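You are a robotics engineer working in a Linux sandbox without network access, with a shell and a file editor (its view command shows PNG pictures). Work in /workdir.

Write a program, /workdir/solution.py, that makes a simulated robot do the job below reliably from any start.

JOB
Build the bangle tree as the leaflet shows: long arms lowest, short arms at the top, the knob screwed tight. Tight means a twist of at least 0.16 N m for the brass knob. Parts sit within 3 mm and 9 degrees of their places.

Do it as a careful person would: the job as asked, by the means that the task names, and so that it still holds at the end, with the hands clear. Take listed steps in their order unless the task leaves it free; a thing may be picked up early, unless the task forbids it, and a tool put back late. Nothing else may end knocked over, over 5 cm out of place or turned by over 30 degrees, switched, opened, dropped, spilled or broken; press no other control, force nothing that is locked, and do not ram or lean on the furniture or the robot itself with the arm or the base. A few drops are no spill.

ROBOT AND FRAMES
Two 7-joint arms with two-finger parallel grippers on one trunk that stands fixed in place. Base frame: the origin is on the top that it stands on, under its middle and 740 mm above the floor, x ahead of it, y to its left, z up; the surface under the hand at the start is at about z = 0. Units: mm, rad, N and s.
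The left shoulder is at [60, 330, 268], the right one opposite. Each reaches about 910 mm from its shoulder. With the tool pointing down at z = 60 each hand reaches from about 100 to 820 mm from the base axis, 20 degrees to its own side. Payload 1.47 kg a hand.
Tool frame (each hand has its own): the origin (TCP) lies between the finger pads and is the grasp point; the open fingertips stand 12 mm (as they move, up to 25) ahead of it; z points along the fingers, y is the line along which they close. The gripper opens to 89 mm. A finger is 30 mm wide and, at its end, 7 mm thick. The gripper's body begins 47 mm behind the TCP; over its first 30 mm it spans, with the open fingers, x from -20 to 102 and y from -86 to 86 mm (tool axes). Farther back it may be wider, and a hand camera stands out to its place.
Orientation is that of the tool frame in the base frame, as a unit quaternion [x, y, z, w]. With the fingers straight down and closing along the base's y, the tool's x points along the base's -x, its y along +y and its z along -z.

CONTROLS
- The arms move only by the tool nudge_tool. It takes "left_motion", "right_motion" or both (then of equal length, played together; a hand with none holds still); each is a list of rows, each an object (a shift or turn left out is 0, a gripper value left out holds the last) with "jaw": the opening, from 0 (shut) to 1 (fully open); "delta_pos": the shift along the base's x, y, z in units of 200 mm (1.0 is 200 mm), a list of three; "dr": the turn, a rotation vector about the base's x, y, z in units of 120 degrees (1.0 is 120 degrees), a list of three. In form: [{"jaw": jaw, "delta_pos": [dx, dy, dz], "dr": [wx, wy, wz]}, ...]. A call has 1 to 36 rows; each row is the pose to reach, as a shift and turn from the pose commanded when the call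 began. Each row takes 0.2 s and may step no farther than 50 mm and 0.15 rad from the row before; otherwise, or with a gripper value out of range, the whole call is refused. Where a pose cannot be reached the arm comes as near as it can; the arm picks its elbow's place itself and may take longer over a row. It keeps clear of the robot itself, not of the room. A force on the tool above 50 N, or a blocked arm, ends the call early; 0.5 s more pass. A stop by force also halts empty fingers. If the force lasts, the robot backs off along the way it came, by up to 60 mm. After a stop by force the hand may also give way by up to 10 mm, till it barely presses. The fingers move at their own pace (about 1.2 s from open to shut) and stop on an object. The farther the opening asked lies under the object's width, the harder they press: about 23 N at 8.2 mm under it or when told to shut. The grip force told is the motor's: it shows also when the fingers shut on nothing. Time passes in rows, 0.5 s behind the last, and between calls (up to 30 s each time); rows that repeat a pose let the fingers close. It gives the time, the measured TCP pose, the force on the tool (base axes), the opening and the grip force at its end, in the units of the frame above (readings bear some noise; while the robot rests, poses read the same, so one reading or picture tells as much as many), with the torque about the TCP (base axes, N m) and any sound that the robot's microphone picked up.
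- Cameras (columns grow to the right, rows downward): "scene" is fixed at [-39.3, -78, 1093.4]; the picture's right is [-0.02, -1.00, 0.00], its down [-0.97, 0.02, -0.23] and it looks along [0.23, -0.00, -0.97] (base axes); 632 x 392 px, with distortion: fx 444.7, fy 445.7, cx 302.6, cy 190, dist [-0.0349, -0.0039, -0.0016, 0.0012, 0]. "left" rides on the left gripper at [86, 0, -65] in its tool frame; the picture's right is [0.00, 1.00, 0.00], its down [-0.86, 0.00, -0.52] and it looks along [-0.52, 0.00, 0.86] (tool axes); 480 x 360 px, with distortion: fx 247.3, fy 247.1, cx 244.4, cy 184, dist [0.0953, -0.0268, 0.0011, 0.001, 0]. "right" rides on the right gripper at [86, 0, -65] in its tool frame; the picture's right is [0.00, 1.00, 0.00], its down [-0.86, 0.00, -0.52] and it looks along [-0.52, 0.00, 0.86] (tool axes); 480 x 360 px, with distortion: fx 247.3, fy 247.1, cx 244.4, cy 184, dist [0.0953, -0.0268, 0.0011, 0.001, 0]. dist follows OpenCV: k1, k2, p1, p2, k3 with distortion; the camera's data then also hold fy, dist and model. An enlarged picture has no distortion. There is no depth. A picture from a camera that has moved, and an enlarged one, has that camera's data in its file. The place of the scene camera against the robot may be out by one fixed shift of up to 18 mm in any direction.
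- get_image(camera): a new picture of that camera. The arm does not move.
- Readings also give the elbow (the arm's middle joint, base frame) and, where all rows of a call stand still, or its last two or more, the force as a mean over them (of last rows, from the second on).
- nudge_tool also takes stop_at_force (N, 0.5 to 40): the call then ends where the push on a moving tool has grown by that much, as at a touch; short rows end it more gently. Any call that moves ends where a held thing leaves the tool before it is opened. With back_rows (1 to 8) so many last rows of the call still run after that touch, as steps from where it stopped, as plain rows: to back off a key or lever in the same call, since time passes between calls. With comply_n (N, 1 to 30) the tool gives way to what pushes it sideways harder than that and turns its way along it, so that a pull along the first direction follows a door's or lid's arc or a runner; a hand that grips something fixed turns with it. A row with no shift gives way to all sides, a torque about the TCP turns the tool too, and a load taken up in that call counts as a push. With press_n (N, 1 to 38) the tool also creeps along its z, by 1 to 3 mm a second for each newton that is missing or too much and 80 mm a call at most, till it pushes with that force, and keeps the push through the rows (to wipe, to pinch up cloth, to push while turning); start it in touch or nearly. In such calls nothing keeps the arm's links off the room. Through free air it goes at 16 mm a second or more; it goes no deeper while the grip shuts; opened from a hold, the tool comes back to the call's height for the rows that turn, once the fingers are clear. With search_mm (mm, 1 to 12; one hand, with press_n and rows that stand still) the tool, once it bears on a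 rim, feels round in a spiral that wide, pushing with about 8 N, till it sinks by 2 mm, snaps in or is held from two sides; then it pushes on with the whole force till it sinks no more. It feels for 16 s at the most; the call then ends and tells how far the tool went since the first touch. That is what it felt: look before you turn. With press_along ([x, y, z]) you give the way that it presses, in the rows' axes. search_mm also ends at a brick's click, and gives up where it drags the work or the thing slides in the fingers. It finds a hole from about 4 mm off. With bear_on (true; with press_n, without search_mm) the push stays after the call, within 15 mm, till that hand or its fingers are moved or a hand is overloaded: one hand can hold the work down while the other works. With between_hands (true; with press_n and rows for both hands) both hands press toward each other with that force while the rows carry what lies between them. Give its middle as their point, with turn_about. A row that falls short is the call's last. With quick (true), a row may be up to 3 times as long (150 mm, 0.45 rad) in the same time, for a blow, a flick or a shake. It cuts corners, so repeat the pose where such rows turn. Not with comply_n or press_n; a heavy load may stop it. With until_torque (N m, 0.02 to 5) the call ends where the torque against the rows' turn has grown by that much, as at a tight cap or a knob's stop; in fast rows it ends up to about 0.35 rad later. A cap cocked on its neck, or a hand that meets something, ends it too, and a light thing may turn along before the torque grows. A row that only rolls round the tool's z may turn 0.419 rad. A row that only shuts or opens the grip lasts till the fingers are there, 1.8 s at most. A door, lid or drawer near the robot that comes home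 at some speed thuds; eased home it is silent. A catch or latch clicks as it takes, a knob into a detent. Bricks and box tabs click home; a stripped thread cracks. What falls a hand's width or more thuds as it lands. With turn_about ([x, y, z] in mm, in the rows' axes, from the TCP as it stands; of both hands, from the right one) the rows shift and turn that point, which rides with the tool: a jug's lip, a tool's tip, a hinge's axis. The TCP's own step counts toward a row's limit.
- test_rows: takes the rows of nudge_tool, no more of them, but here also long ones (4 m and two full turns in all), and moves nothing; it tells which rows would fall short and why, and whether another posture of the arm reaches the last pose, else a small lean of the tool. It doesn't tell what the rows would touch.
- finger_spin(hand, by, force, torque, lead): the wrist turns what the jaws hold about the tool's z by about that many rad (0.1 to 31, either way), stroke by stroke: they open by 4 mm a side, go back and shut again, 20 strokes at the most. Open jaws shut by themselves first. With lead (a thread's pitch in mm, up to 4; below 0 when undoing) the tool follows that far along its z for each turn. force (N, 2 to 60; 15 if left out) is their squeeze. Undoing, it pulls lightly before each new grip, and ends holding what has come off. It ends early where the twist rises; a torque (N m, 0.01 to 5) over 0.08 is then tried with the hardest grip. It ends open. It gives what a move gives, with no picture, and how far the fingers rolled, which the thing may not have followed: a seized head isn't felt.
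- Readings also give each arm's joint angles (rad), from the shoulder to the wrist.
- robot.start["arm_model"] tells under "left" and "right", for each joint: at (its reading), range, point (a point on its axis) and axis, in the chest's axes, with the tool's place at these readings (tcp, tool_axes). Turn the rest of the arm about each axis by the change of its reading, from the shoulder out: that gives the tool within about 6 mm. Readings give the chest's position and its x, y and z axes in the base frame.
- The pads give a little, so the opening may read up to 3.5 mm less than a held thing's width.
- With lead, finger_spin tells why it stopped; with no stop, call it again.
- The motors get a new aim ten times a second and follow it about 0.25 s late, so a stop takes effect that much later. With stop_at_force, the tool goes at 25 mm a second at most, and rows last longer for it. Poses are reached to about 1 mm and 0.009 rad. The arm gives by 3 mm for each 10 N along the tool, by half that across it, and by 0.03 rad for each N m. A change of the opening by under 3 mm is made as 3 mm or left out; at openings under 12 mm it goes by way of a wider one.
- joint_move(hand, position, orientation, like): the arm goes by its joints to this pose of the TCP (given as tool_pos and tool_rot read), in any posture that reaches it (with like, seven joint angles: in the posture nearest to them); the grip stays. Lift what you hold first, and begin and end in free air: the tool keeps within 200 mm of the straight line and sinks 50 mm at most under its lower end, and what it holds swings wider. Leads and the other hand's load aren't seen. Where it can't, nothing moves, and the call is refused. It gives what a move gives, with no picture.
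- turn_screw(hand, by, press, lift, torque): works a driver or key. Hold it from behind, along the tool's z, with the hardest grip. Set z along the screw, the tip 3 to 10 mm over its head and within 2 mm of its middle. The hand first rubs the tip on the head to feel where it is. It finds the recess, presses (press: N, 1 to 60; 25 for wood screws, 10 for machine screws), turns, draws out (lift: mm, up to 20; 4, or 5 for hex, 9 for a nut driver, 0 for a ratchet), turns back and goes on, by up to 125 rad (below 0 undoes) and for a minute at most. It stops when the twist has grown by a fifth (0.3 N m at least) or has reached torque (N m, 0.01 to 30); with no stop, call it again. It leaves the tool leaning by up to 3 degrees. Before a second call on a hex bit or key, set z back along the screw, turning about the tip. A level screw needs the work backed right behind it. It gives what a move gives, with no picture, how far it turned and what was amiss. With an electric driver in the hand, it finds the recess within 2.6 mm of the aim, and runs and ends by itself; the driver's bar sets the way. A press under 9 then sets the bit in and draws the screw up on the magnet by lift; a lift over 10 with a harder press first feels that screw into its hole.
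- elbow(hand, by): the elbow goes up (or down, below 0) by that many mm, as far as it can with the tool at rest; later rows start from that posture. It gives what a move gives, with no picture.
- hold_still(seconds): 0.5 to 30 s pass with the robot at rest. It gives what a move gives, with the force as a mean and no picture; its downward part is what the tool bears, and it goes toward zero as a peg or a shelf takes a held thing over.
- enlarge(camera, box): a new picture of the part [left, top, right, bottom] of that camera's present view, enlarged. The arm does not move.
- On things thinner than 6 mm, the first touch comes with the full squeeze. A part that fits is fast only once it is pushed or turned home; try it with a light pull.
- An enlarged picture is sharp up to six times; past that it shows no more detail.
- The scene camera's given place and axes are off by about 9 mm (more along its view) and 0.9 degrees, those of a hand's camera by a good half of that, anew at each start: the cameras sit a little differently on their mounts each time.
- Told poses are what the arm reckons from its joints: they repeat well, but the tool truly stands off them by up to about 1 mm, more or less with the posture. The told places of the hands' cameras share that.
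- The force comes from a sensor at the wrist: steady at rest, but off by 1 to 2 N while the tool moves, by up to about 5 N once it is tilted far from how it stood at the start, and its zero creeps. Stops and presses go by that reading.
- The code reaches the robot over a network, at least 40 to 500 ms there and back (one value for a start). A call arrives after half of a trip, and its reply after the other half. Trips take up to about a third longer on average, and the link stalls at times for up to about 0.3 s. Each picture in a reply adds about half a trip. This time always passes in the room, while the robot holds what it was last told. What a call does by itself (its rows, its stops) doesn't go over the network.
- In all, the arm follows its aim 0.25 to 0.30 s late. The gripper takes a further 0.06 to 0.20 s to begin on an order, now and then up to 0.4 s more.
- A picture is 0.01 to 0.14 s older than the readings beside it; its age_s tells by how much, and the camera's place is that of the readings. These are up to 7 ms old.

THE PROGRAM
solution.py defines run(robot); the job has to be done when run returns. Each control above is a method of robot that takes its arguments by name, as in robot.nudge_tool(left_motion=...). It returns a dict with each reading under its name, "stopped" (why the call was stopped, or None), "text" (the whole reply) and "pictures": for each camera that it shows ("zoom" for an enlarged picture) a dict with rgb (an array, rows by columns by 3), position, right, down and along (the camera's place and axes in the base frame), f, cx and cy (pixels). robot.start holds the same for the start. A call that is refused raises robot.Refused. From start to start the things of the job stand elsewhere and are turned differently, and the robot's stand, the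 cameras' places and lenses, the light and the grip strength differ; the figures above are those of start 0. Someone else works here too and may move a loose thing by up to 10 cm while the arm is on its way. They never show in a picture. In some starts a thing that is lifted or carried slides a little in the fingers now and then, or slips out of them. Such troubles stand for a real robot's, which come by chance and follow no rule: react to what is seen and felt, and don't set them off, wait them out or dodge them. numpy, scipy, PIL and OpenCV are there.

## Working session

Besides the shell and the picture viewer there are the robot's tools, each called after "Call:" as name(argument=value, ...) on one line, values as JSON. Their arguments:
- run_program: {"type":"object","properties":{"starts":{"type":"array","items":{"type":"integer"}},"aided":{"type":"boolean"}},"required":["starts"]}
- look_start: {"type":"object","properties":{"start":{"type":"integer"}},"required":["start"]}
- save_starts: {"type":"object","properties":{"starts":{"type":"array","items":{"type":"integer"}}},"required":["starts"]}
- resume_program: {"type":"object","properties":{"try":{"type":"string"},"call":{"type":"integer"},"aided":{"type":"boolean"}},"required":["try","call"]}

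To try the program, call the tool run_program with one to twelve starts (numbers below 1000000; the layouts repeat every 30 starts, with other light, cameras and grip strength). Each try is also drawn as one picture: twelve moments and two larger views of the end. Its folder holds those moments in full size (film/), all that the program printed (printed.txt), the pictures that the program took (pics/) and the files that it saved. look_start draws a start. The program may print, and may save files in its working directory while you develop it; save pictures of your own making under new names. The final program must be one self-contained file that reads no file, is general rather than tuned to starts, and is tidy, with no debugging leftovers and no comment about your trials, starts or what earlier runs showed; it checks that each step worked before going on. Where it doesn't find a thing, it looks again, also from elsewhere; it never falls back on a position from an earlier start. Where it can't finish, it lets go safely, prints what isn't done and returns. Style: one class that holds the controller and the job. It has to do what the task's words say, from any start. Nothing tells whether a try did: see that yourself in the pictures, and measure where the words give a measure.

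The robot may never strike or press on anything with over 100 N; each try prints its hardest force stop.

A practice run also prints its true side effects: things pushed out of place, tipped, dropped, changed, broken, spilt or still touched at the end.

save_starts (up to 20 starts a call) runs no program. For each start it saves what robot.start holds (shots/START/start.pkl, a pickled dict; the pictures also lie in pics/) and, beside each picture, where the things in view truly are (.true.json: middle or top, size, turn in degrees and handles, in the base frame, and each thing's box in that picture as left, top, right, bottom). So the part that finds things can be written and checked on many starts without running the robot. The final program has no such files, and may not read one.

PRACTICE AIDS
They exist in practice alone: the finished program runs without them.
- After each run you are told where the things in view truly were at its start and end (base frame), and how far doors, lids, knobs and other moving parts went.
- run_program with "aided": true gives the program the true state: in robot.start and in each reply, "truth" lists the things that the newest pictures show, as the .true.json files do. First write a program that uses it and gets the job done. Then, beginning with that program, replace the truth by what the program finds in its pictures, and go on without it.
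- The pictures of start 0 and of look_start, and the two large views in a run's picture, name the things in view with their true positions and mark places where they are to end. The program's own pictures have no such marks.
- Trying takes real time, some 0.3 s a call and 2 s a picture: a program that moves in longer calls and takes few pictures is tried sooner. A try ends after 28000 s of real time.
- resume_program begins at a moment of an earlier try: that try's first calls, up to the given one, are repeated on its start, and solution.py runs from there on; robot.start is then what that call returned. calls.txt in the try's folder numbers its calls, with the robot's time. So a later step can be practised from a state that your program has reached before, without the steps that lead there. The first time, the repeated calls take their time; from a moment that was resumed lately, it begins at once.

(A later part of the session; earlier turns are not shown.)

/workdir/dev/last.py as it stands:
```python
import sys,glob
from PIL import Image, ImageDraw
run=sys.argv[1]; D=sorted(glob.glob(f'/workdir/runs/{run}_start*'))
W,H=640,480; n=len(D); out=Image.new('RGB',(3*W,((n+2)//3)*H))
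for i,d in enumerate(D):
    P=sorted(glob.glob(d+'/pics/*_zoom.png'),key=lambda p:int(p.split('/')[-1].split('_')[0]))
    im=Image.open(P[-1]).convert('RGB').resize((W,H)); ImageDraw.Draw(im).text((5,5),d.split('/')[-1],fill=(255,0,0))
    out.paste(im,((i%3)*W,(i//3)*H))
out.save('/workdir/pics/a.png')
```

View /workdir/pics/a.png

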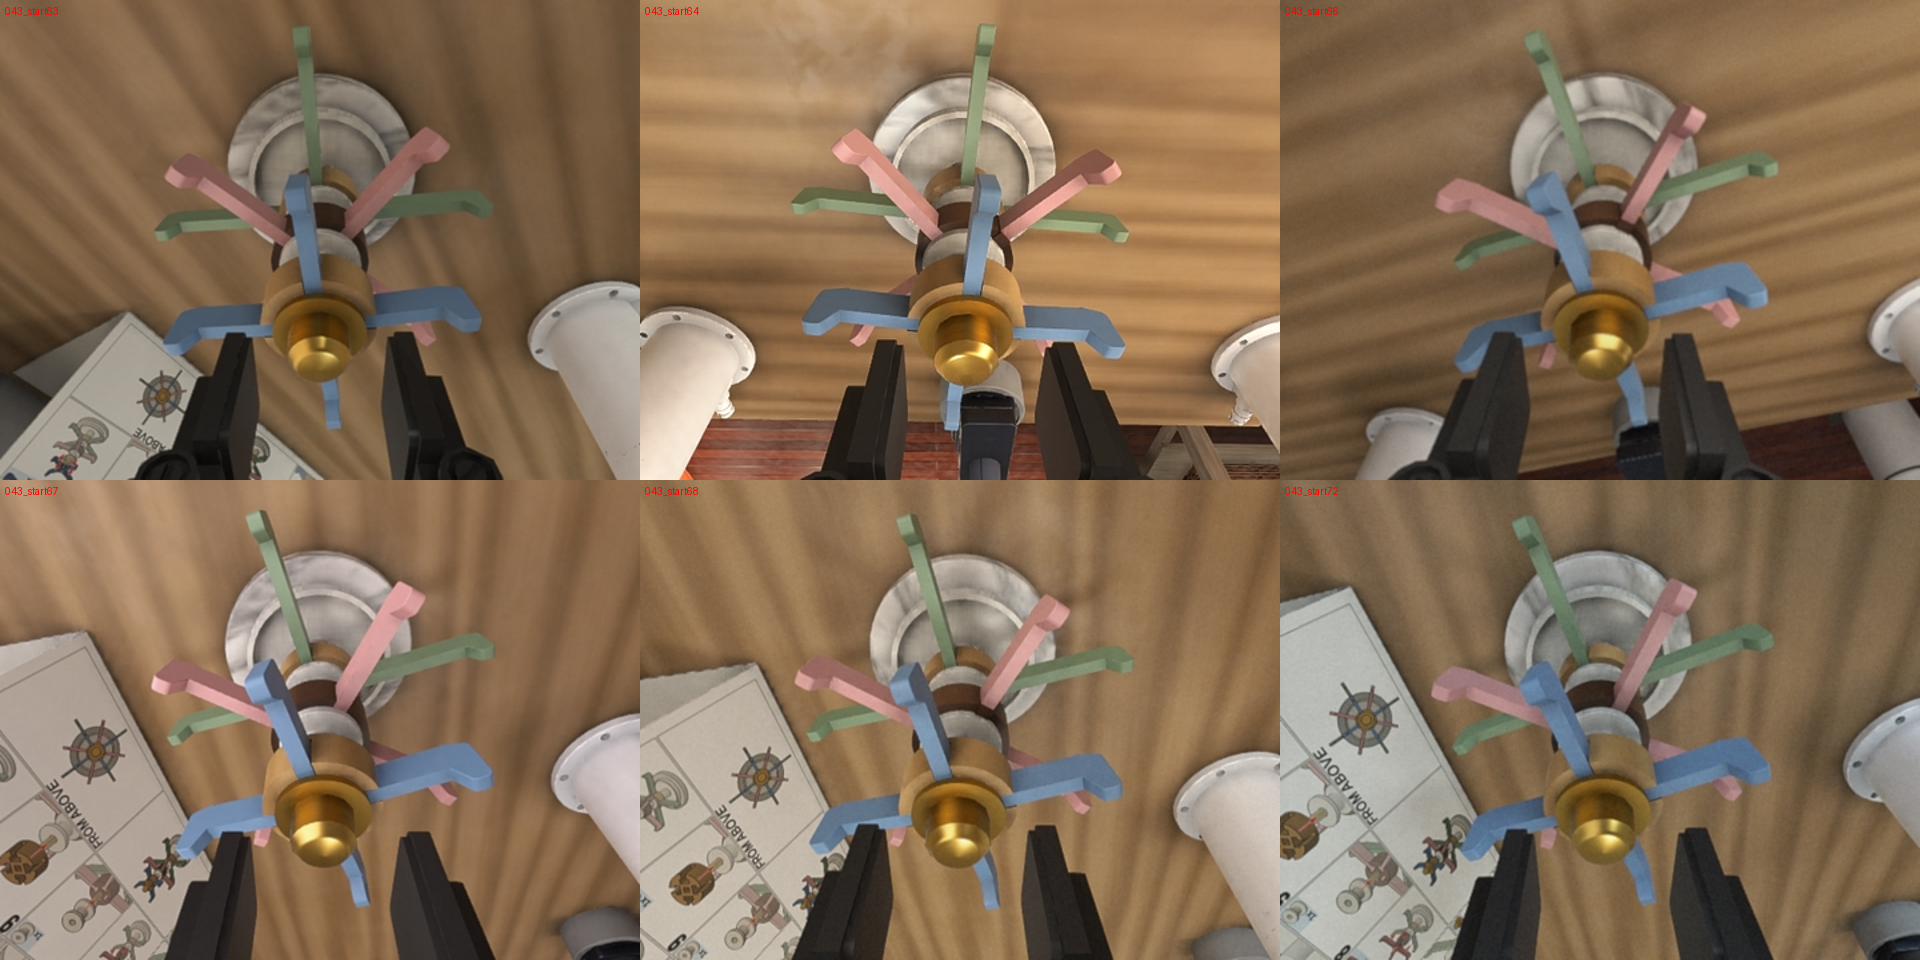

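Call:
run_program(starts=[73,76,79,89,80,62])

```text
start 73: the program ran to its end; ended at 1699 s after 1318 calls; force stops 0; side effects: none; picture: runs/044_start73/film.png
truly, at the start (base frame, mm): marble foot middle [202.0, -490.0, 98.0], turned 86.0 degrees; pin dish middle [368.0, -244.0, 20.0], turned -128.0 degrees; pale hub middle [196.0, -193.0, 11.0], turned 157.0 degrees; long arm middle [372.0, -86.0, 14.0], turned 0.0 degrees; long arm middle [420.0, -45.0, 14.0], turned -8.0 degrees; long arm middle [454.0, 6.0, 14.0], turned -5.0 degrees; long arm middle [296.0, 45.0, 14.0], turned 5.0 degrees; spool middle [373.0, -540.0, 16.0], turned -40.0 degrees; dark hub middle [192.0, -645.0, 11.0], turned 21.0 degrees; medium arm middle [413.0, 57.0, 14.0], turned 2.0 degrees; medium arm middle [474.0, 150.0, 14.0], turned -159.0 degrees; medium arm middle [178.0, -109.0, 14.0], turned 26.0 degrees; medium arm middle [32.0, -131.0, 14.0], turned -168.0 degrees; spool middle [308.0, -649.0, 16.0], turned -54.0 degrees; short arm middle [267.0, -94.0, 14.0], turned -89.0 degrees; short arm middle [114.0, 21.0, 14.0], turned 35.0 degrees
truly, at the end (base frame, mm): marble foot middle [343.0, -508.0, 98.0], turned 101.0 degrees; pin dish middle [343.0, -507.0, 36.0], turned 107.0 degrees; pale hub middle [343.0, -508.0, 67.0], turned 98.0 degrees; long arm middle [406.0, -500.0, 73.0], turned 8.0 degrees; long arm middle [281.0, -517.0, 73.0], turned -172.0 degrees; long arm middle [335.0, -445.0, 73.0], turned 98.0 degrees; long arm middle [352.0, -570.0, 73.0], turned -82.0 degrees; spool middle [343.0, -508.0, 94.0], turned 166.0 degrees; dark hub middle [344.0, -508.0, 121.0], turned -34.0 degrees; medium arm middle [388.0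, -538.0, 127.0], turned -34.0 degrees; medium arm middle [300.0, -478.0, 127.0], turned 146.0 degrees; medium arm middle [374.0, -464.0, 127.0], turned 56.0 degrees; medium arm middle [314.0, -553.0, 127.0], turned -124.0 degrees; spool middle [343.0, -507.0, 148.0], turned 3.0 degrees; pale hub middle [344.0, -508.0, 175.0], turned 10.0 degrees; short arm middle [300.0, -516.0, 181.0], turned -170.0 degrees
Setback: the right hand would fall short
The tree is built and its knob is tight.

start 76: the program ran to its end; ended at 1488 s after 1226 calls; force stops 0; side effects: none; picture: runs/044_start76/film.png
truly, at the start (base frame, mm): marble foot middle [361.0, -140.0, 98.0], turned 174.0 degrees; pin dish middle [403.0, -356.0, 20.0], turned 65.0 degrees; pale hub middle [178.0, -139.0, 11.0], turned -76.0 degrees; long arm middle [457.0, 29.0, 14.0], turned -79.0 degrees; long arm middle [421.0, 112.0, 14.0], turned 0.0 degrees; long arm middle [495.0, 156.0, 14.0], turned -4.0 degrees; long arm middle [420.0, 197.0, 14.0], turned 1.0 degrees; spool middle [348.0, 7.0, 16.0], turned -12.0 degrees; dark hub middle [198.0, -242.0, 11.0], turned -57.0 degrees; medium arm middle [355.0, 287.0, 14.0], turned 98.0 degrees; medium arm middle [559.0, 254.0, 14.0], turned 65.0 degrees; medium arm middle [236.0, 45.0, 14.0], turned 1.0 degrees; medium arm middle [139.0, -4.0, 14.0], turned -5.0 degrees; spool middle [91.0, -238.0, 16.0], turned -80.0 degrees; pale hub middle [267.0, -439.0, 11.0], turned 107.0 degrees; short arm middle [285.0, 125.0, 14.0], turned 36.0 degrees
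truly, at the end (base frame, mm): marble foot middle [360.0, -140.0, 98.0], turned 172.0 degrees; pin dish middle [360.0, -140.0, 36.0], turned 131.0 degrees; pale hub middle [360.0, -140.0, 67.0], turned -100.0 degrees; long arm middle [422.0, -151.0, 73.0], turned -10.0 degrees; long arm middle [371.0, -78.0, 73.0], turned 80.0 degrees; long arm middle [298.0, -128.0, 73.0], turned 170.0 degrees; long arm middle [349.0, -202.0, 73.0], turned -100.0 degrees; spool middle [359.0, -140.0, 94.0], turned -121.0 degrees; dark hub middle [360.0, -140.0, 121.0], turned 38.0 degrees; medium arm middle [327.0, -98.0, 127.0], turned 128.0 degrees; medium arm middle [318.0, -174.0, 127.0], turned -142.0 degrees; medium arm middle [403.0, -107.0, 127.0], turned 38.0 degrees; medium arm middle [394.0, -182.0, 127.0], turned -52.0 degrees; spool middle [360.0, -140.0, 148.0], turned -88.0 degrees; pale hub middle [360.0, -140.0, 175.0], turned 172.0 degrees; short arm middle [404.0, -146.0, 181.0], turned -8.0 degrees
Setback: the pale hub isn't where it was
Setback: the left hand would fall short
The tree is built and its knob is tight.

start 79: the program ran to its end; ended at 1551 s after 1305 calls; force stops 0; side effects: none; picture: runs/044_start79/film.png
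truly, at the start (base frame, mm): marble foot middle [355.0, -328.0, 98.0], turned -14.0 degrees; pin dish middle [431.0, -503.0, 20.0], turned -89.0 degrees; long arm middle [229.0, -195.0, 14.0], turned 2.0 degrees; long arm middle [369.0, -162.0, 14.0], turned -5.0 degrees; long arm middle [440.0, -94.0, 14.0], turned 7.0 degrees; long arm middle [358.0, -50.0, 14.0], turned 5.0 degrees; spool middle [420.0, -610.0, 16.0], turned -15.0 degrees; dark hub middle [300.0, -533.0, 11.0], turned -111.0 degrees; medium arm middle [479.0, 5.0, 14.0], turned 1.0 degrees; medium arm middle [341.0, 55.0, 14.0], turned 78.0 degrees; medium arm middle [186.0, -265.0, 14.0], turned 159.0 degrees; medium arm middle [228.0, -143.0, 14.0], turned 15.0 degrees; spool middle [226.0, -703.0, 16.0], turned -59.0 degrees; short arm middle [39.0, -171.0, 14.0], turned 38.0 degrees; short arm middle [91.0, -58.0, 14.0], turned -36.0 degrees; short arm middle [262.0, 10.0, 14.0], turned 16.0 degrees
truly, at the end (base frame, mm): marble foot middle [355.0, -326.0, 98.0], turned -16.0 degrees; pin dish middle [355.0, -325.0, 36.0], turned -115.0 degrees; pale hub middle [355.0, -325.0, 175.0], turned -106.0 degrees; long arm middle [338.0, -387.0, 73.0], turned -106.0 degrees; long arm middle [295.0, -309.0, 73.0], turned 164.0 degrees; long arm middle [373.0, -266.0, 73.0], turned 74.0 degrees; long arm middle [416.0, -343.0, 73.0], turned -16.0 degrees; spool middle [356.0, -326.0, 94.0], turned -39.0 degrees; dark hub middle [356.0, -325.0, 121.0], turned -61.0 degrees; medium arm middle [382.0, -372.0, 127.0], turned -61.0 degrees; medium arm middle [309.0, -351.0, 127.0], turned -151.0 degrees; medium arm middle [330.0, -278.0, 127.0], turned 119.0 degrees; medium arm middle [403.0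, -299.0, 127.0], turned 29.0 degrees; spool middle [355.0, -326.0, 148.0], turned -60.0 degrees; pale hub middle [356.0, -326.0, 67.0], turned 164.0 degrees; short arm middle [313.0, -313.0, 181.0], turned 164.0 degrees
Setback: nothing bears the spool
The tree is built and its knob is tight.

start 89: the program ran to its end; ended at 2146 s after 1558 calls; force stops 0; side effects: none; picture: runs/044_start89/film.png
truly, at the start (base frame, mm): marble foot middle [427.0, 92.0, 98.0], turned 1.0 degrees; pin dish middle [440.0, -145.0, 20.0], turned 90.0 degrees; pale hub middle [263.0, 72.0, 11.0], turned 35.0 degrees; long arm middle [443.0, 208.0, 14.0], turned 7.0 degrees; long arm middle [426.0, 261.0, 14.0], turned -10.0 degrees; long arm middle [466.0, 328.0, 14.0], turned 17.0 degrees; long arm middle [335.0, 308.0, 14.0], turned -175.0 degrees; spool middle [220.0, -103.0, 16.0], turned 74.0 degrees; dark hub middle [184.0, -200.0, 11.0], turned 55.0 degrees; medium arm middle [355.0, 368.0, 14.0], turned 12.0 degrees; medium arm middle [473.0, 479.0, 14.0], turned -87.0 degrees; medium arm middle [306.0, 173.0, 14.0], turned -108.0 degrees; medium arm middle [173.0, 232.0, 14.0], turned -152.0 degrees; spool middle [180.0, -28.0, 16.0], turned 88.0 degrees; pale hub middle [289.0, -305.0, 11.0], turned 156.0 degrees; short arm middle [180.0, 300.0, 14.0], turned -17.0 degrees
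truly, at the end (base frame, mm): marble foot middle [348.0, -19.0, 98.0], turned 2.0 degrees; pin dish middle [348.0, -20.0, 36.0], turned 115.0 degrees; pale hub middle [348.0, -19.0, 175.0], turned 91.0 degrees; long arm middle [351.0, -82.0, 73.0], turned -88.0 degrees; long arm middle [346.0, 44.0, 73.0], turned 92.0 degrees; long arm middle [411.0, -16.0, 73.0], turned 2.0 degrees; long arm middle [285.0, -21.0, 73.0], turned -178.0 degrees; spool middle [348.0, -19.0, 94.0], turned 26.0 degrees; dark hub middle [348.0, -19.0, 121.0], turned 136.0 degrees; medium arm middle [387.0, -56.0, 127.0], turned -44.0 degrees; medium arm middle [309.0, 18.0, 127.0], turned 136.0 degrees; medium arm middle [311.0, -58.0, 127.0], turned -134.0 degrees; medium arm middle [385.0, 20.0, 127.0], turned 46.0 degrees; spool middle [348.0, -20.0, 148.0], turned 150.0 degrees; pale hub middle [348.0, -19.0, 67.0], turned -178.0 degrees; short arm middle [304.0, -20.0, 181.0], turned -179.0 degrees
Setback: the long arm has shifted in the fingers
Setback: the long arm has shifted in the fingers
Setback: the left hand didn't get there: stopped in row 7 (left hand): the held thing left the tool; the commanded pose is now the measured one
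Setback: the left hand didn't get there: stopped in row 5 (left hand): the held thing left the tool; the commanded pose is now the measured one
The tree is built and its knob is tight.

start 80: the program ran to its end; ended at 1576 s after 1259 calls; force stops 0; side effects: none; picture: runs/044_start80/film.png
truly, at the start (base frame, mm): marble foot middle [278.0, -358.0, 98.0], turned -109.0 degrees; pin dish middle [424.0, -598.0, 20.0], turned 78.0 degrees; pale hub middle [310.0, -738.0, 11.0], turned -85.0 degrees; long arm middle [371.0, -222.0, 14.0], turned 1.0 degrees; long arm middle [428.0, -172.0, 14.0], turned 6.0 degrees; long arm middle [474.0, -99.0, 14.0], turned 4.0 degrees; long arm middle [342.0, -94.0, 14.0], turned 81.0 degrees; spool middle [269.0, -513.0, 16.0], turned 70.0 degrees; dark hub middle [172.0, -572.0, 11.0], turned -71.0 degrees; medium arm middle [383.0, -16.0, 14.0], turned -2.0 degrees; medium arm middle [348.0, 81.0, 14.0], turned 7.0 degrees; medium arm middle [230.0, -206.0, 14.0], turned 33.0 degrees; medium arm middle [191.0, -146.0, 14.0], turned -2.0 degrees; spool middle [456.0, -384.0, 16.0], turned 52.0 degrees; short arm middle [267.0, -66.0, 14.0], turned -41.0 degrees; short arm middle [106.0, -52.0, 14.0], turned 69.0 degrees
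truly, at the end (base frame, mm): marble foot middle [359.0, -458.0, 98.0], turned -70.0 degrees; pin dish middle [359.0, -458.0, 36.0], turned 112.0 degrees; pale hub middle [358.0, -458.0, 175.0], turned 20.0 degrees; long arm middle [300.0, -480.0, 73.0], turned -160.0 degrees; long arm middle [338.0, -399.0, 73.0], turned 110.0 degrees; long arm middle [419.0, -437.0, 73.0], turned 20.0 degrees; long arm middle [381.0, -517.0, 73.0], turned -70.0 degrees; spool middle [359.0, -458.0, 94.0], turned 107.0 degrees; dark hub middle [359.0, -458.0, 121.0], turned -25.0 degrees; medium arm middle [407.0, -481.0, 127.0], turned -25.0 degrees; medium arm middle [310.0, -435.0, 127.0], turned 155.0 degrees; medium arm middle [336.0, -507.0, 127.0], turned -115.0 degrees; medium arm middle [382.0, -409.0, 127.0], turned 65.0 degrees; spool middle [359.0, -458.0, 148.0], turned 72.0 degrees; pale hub middle [359.0, -458.0, 67.0], turned -160.0 degrees; short arm middle [400.0, -443.0, 181.0], turned 20.0 degrees
Setback: the spool isn't where it was
The tree is built and its knob is tight.

start 62: the program ran to its end; ended at 3283 s after 2285 calls; force stops 0; side effects: none; picture: runs/044_start62/film.png
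truly, at the start (base frame, mm): marble foot middle [280.0, -95.0, 98.0], turned -90.0 degrees; pin dish middle [371.0, -268.0, 20.0], turned -109.0 degrees; pale hub middle [150.0, -133.0, 11.0], turned 165.0 degrees; long arm middle [355.0, 59.0, 14.0], turned 5.0 degrees; long arm middle [337.0, 99.0, 14.0], turned -5.0 degrees; long arm middle [322.0, 200.0, 14.0], turned -10.0 degrees; long arm middle [463.0, 224.0, 14.0], turned 152.0 degrees; spool middle [412.0, -76.0, 16.0], turned 65.0 degrees; dark hub middle [481.0, -458.0, 11.0], turned -97.0 degrees; medium arm middle [472.0, 150.0, 14.0], turned -2.0 degrees; medium arm middle [304.0, 305.0, 14.0], turned 43.0 degrees; medium arm middle [364.0, 15.0, 14.0], turned 3.0 degrees; medium arm middle [141.0, 89.0, 14.0], turned -10.0 degrees; spool middle [199.0, -229.0, 16.0], turned 62.0 degrees; pale hub middle [317.0, -487.0, 11.0], turned 26.0 degrees; short arm middle [143.0, 153.0, 14.0], turned -14.0 degrees
truly, at the end (base frame, mm): marble foot middle [280.0, -95.0, 98.0], turned -90.0 degrees; pin dish middle [280.0, -96.0, 36.0], turned -94.0 degrees; pale hub middle [280.0, -95.0, 175.0], turned -91.0 degrees; long arm middle [280.0, -158.0, 73.0], turned -90.0 degrees; long arm middle [343.0, -95.0, 73.0], turned 0.0 degrees; long arm middle [280.0, -32.0, 73.0], turned 90.0 degrees; long arm middle [217.0, -95.0, 73.0], turned 180.0 degrees; spool middle [280.0, -94.0, 94.0], turned 66.0 degrees; dark hub middle [280.0, -95.0, 121.0], turned 135.0 degrees; medium arm middle [242.0, -57.0, 127.0], turned 135.0 degrees; medium arm middle [242.0, -133.0, 127.0], turned -135.0 degrees; medium arm middle [317.0, -133.0, 127.0], turned -45.0 degrees; medium arm middle [318.0, -57.0, 127.0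], turned 45.0 degrees; spool middle [279.0, -95.0, 148.0], turned 128.0 degrees; pale hub middle [280.0, -95.0, 67.0], turned 180.0 degrees; short arm middle [324.0, -96.0, 181.0], turned -1.0 degrees
Setback: the medium arm doesn't go into its place
Setback: the medium arm has shifted in the fingers
Setback: the left hand didn't get there: stopped in row 5 (left hand): the held thing left the tool; the commanded pose is now the measured one
Setback: no way was found to bring a short arm to its place
Setback: no way was found to bring a short arm to its place
Setback: no way was found to bring a short arm to its place
Setback: no way was found to bring a short arm to its place
Setback: no way was found to bring a short arm to its place
Setback: no way was found to bring a short arm to its place
Setback: no way was found to bring a short arm to its place
Setback: no way was found to bring a short arm to its place
Setback: no way was found to bring a short arm to its place
Setback: no way was found to bring a short arm to its place
Not done; not on the tree: short arm, knob
```

```bash
cd /workdir; python3 dev/last.py 044; md5sum solution.py runs/044_start62/solution.py; ls runs/044_start62/pics/*_zoom.png | wc -l; tail -5 runs/044_start62/calls.txt
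```

```text
793a1a475fa9c9ca287becd16b1e7ccd  solution.py
793a1a475fa9c9ca287becd16b1e7ccd  runs/044_start62/solution.py
270
2281 3275.6 s nudge_tool
2282 3276.7 s nudge_tool
2283 3276.9 s test_rows
2284 3279.5 s nudge_tool
2285 3283.3 s joint_move
```

View /workdir/pics/a.png

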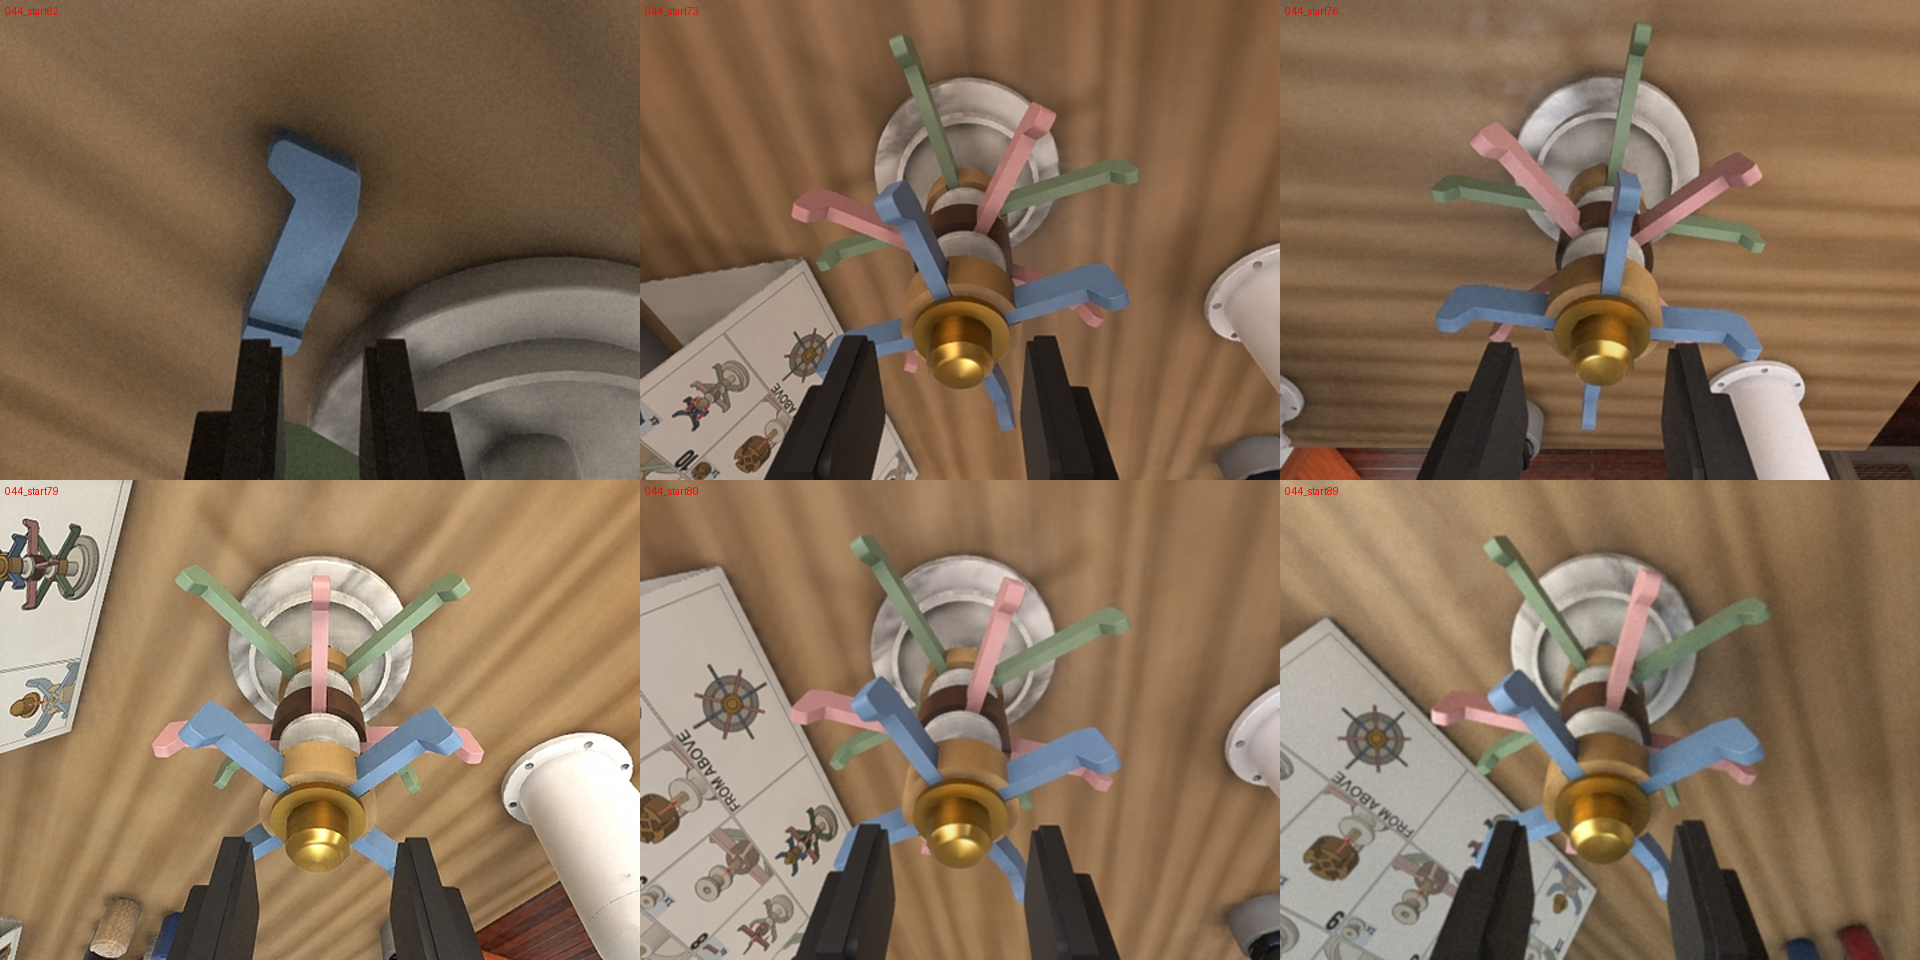

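View /workdir/runs/044_start62/film.png

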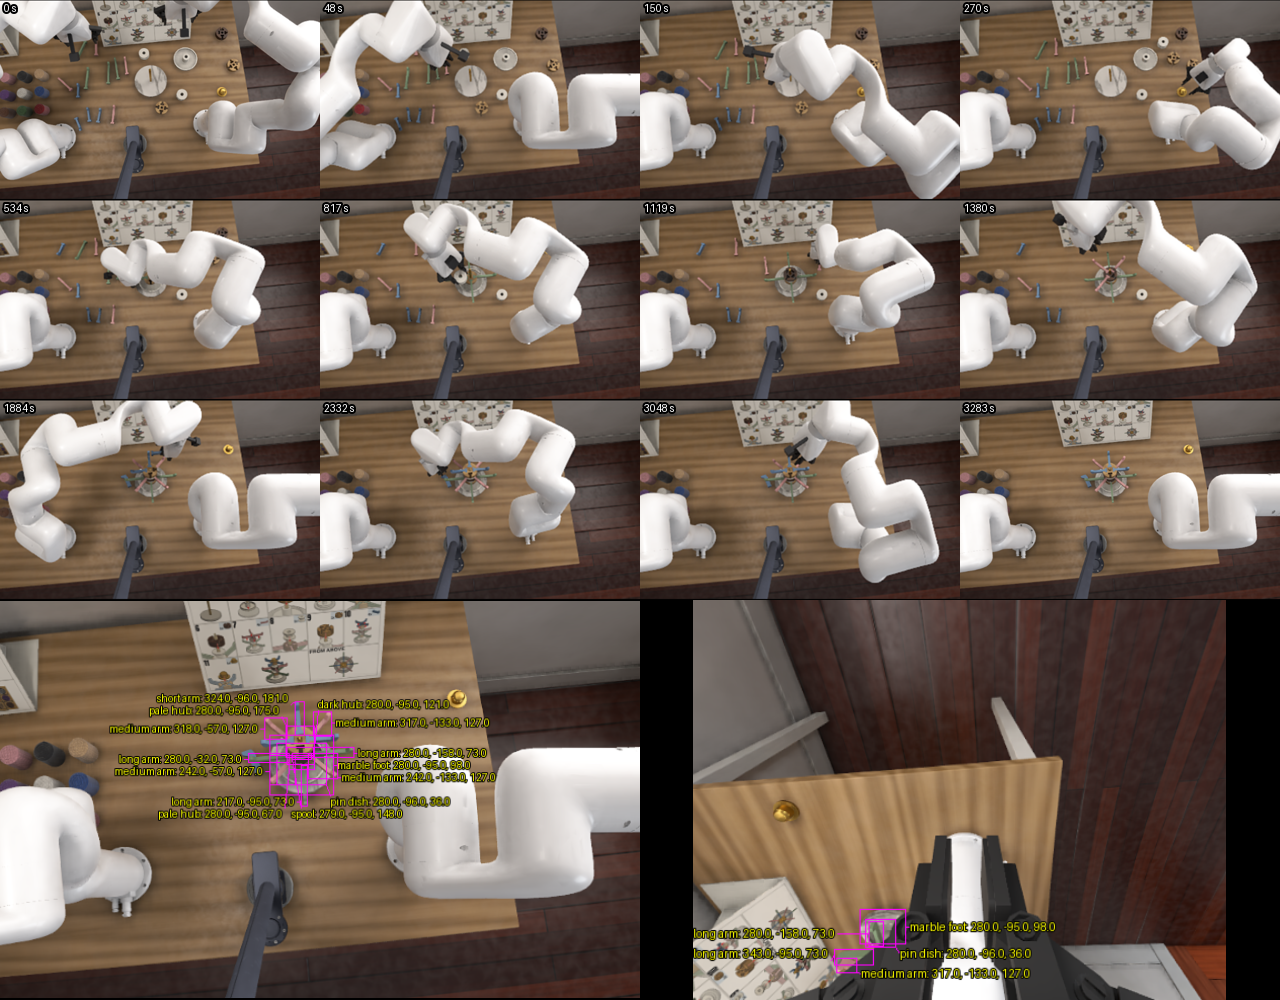

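```bash
cd /workdir; cat > dev/sheet.py <<'E'
import cv2,numpy as np,glob,sys
run=f'/workdir/runs/{sys.argv[1]}'; out=sys.argv[2]
F=sorted(glob.glob(run+'/pics/*_zoom.png'),key=lambda f:int(f.split('/')[-1].split('_')[0]))
ims=[]
for f in F:
    im=cv2.resize(cv2.imread(f),(136,102),interpolation=cv2.INTER_AREA); cv2.putText(im,f.split('/')[-1][:-9],(3,12),0,.4,(0,255,255),1,cv2.LINE_AA); ims.append(im)
while len(ims)%14: ims.append(np.zeros_like(ims[0]))
cv2.imwrite(out,np.vstack([np.hstack(ims[i:i+14]) for i in range(0,len(ims),14)]))
E
python3 dev/sheet.py 044_start79 pics/a.png; cat runs/04[34]_start*/printed.txt | sed 's/stopped in row [0-9]* ([a-z]* hand): //; s/\(left\|right\) hand/hand/' | sort | uniq -c | sort -rn
```

```text
     11 The tree is built and its knob is tight.
     10 Setback: no way was found to bring a short arm to its place
      4 Setback: the hand didn't get there: the held thing left the tool; the commanded pose is now the measured one
      3 Setback: the hand would fall short
      2 Setback: the long arm has shifted in the fingers
      1 Setback: the spool isn't where it was
      1 Setback: the pale hub isn't where it was
      1 Setback: the medium arm has shifted in the fingers
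      1 Setback: the medium arm doesn't go into its place
      1 Setback: the long arm isn't where it was
      1 Setback: nothing bears the spool
      1 Setback: joint_move was refused: it found no way there; nothing moved
      1 Not done; not on the tree: short arm, knob
```

View /workdir/pics/a.png

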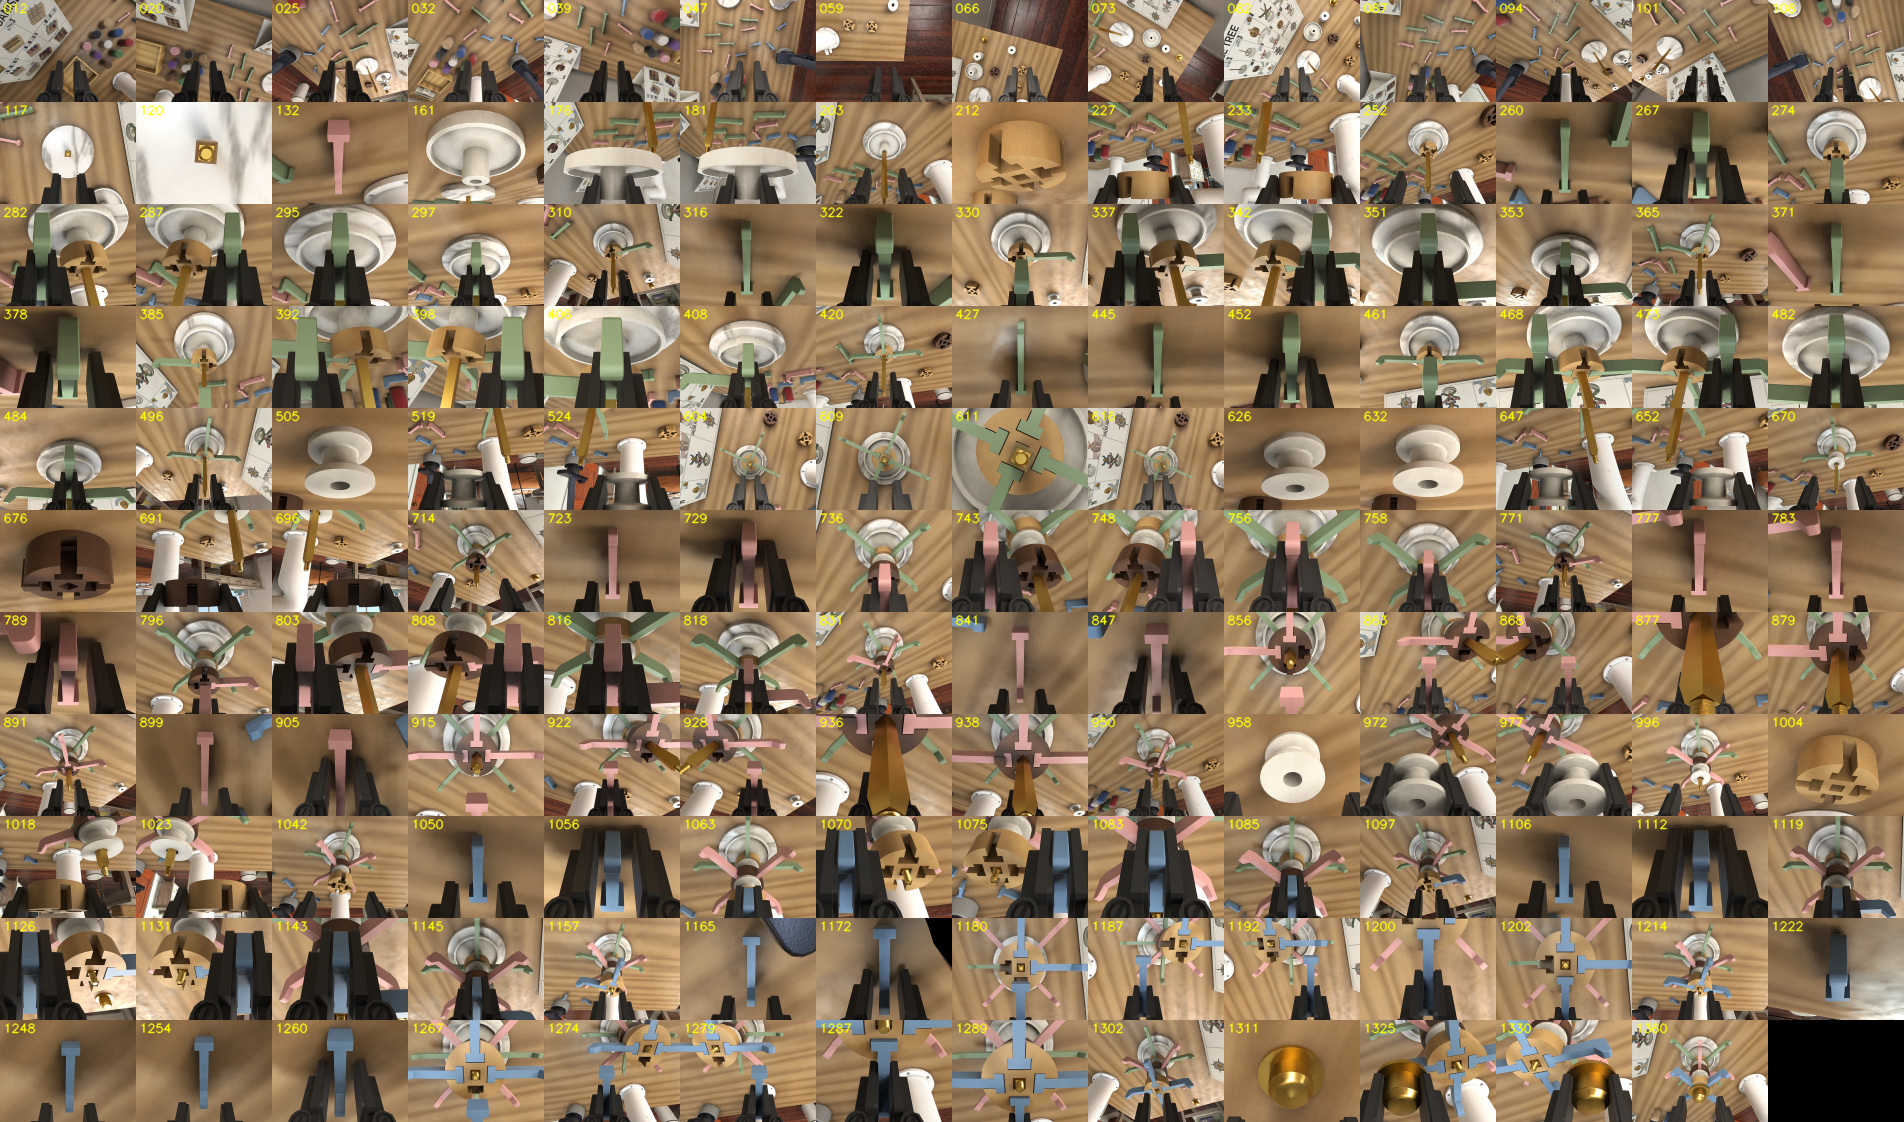

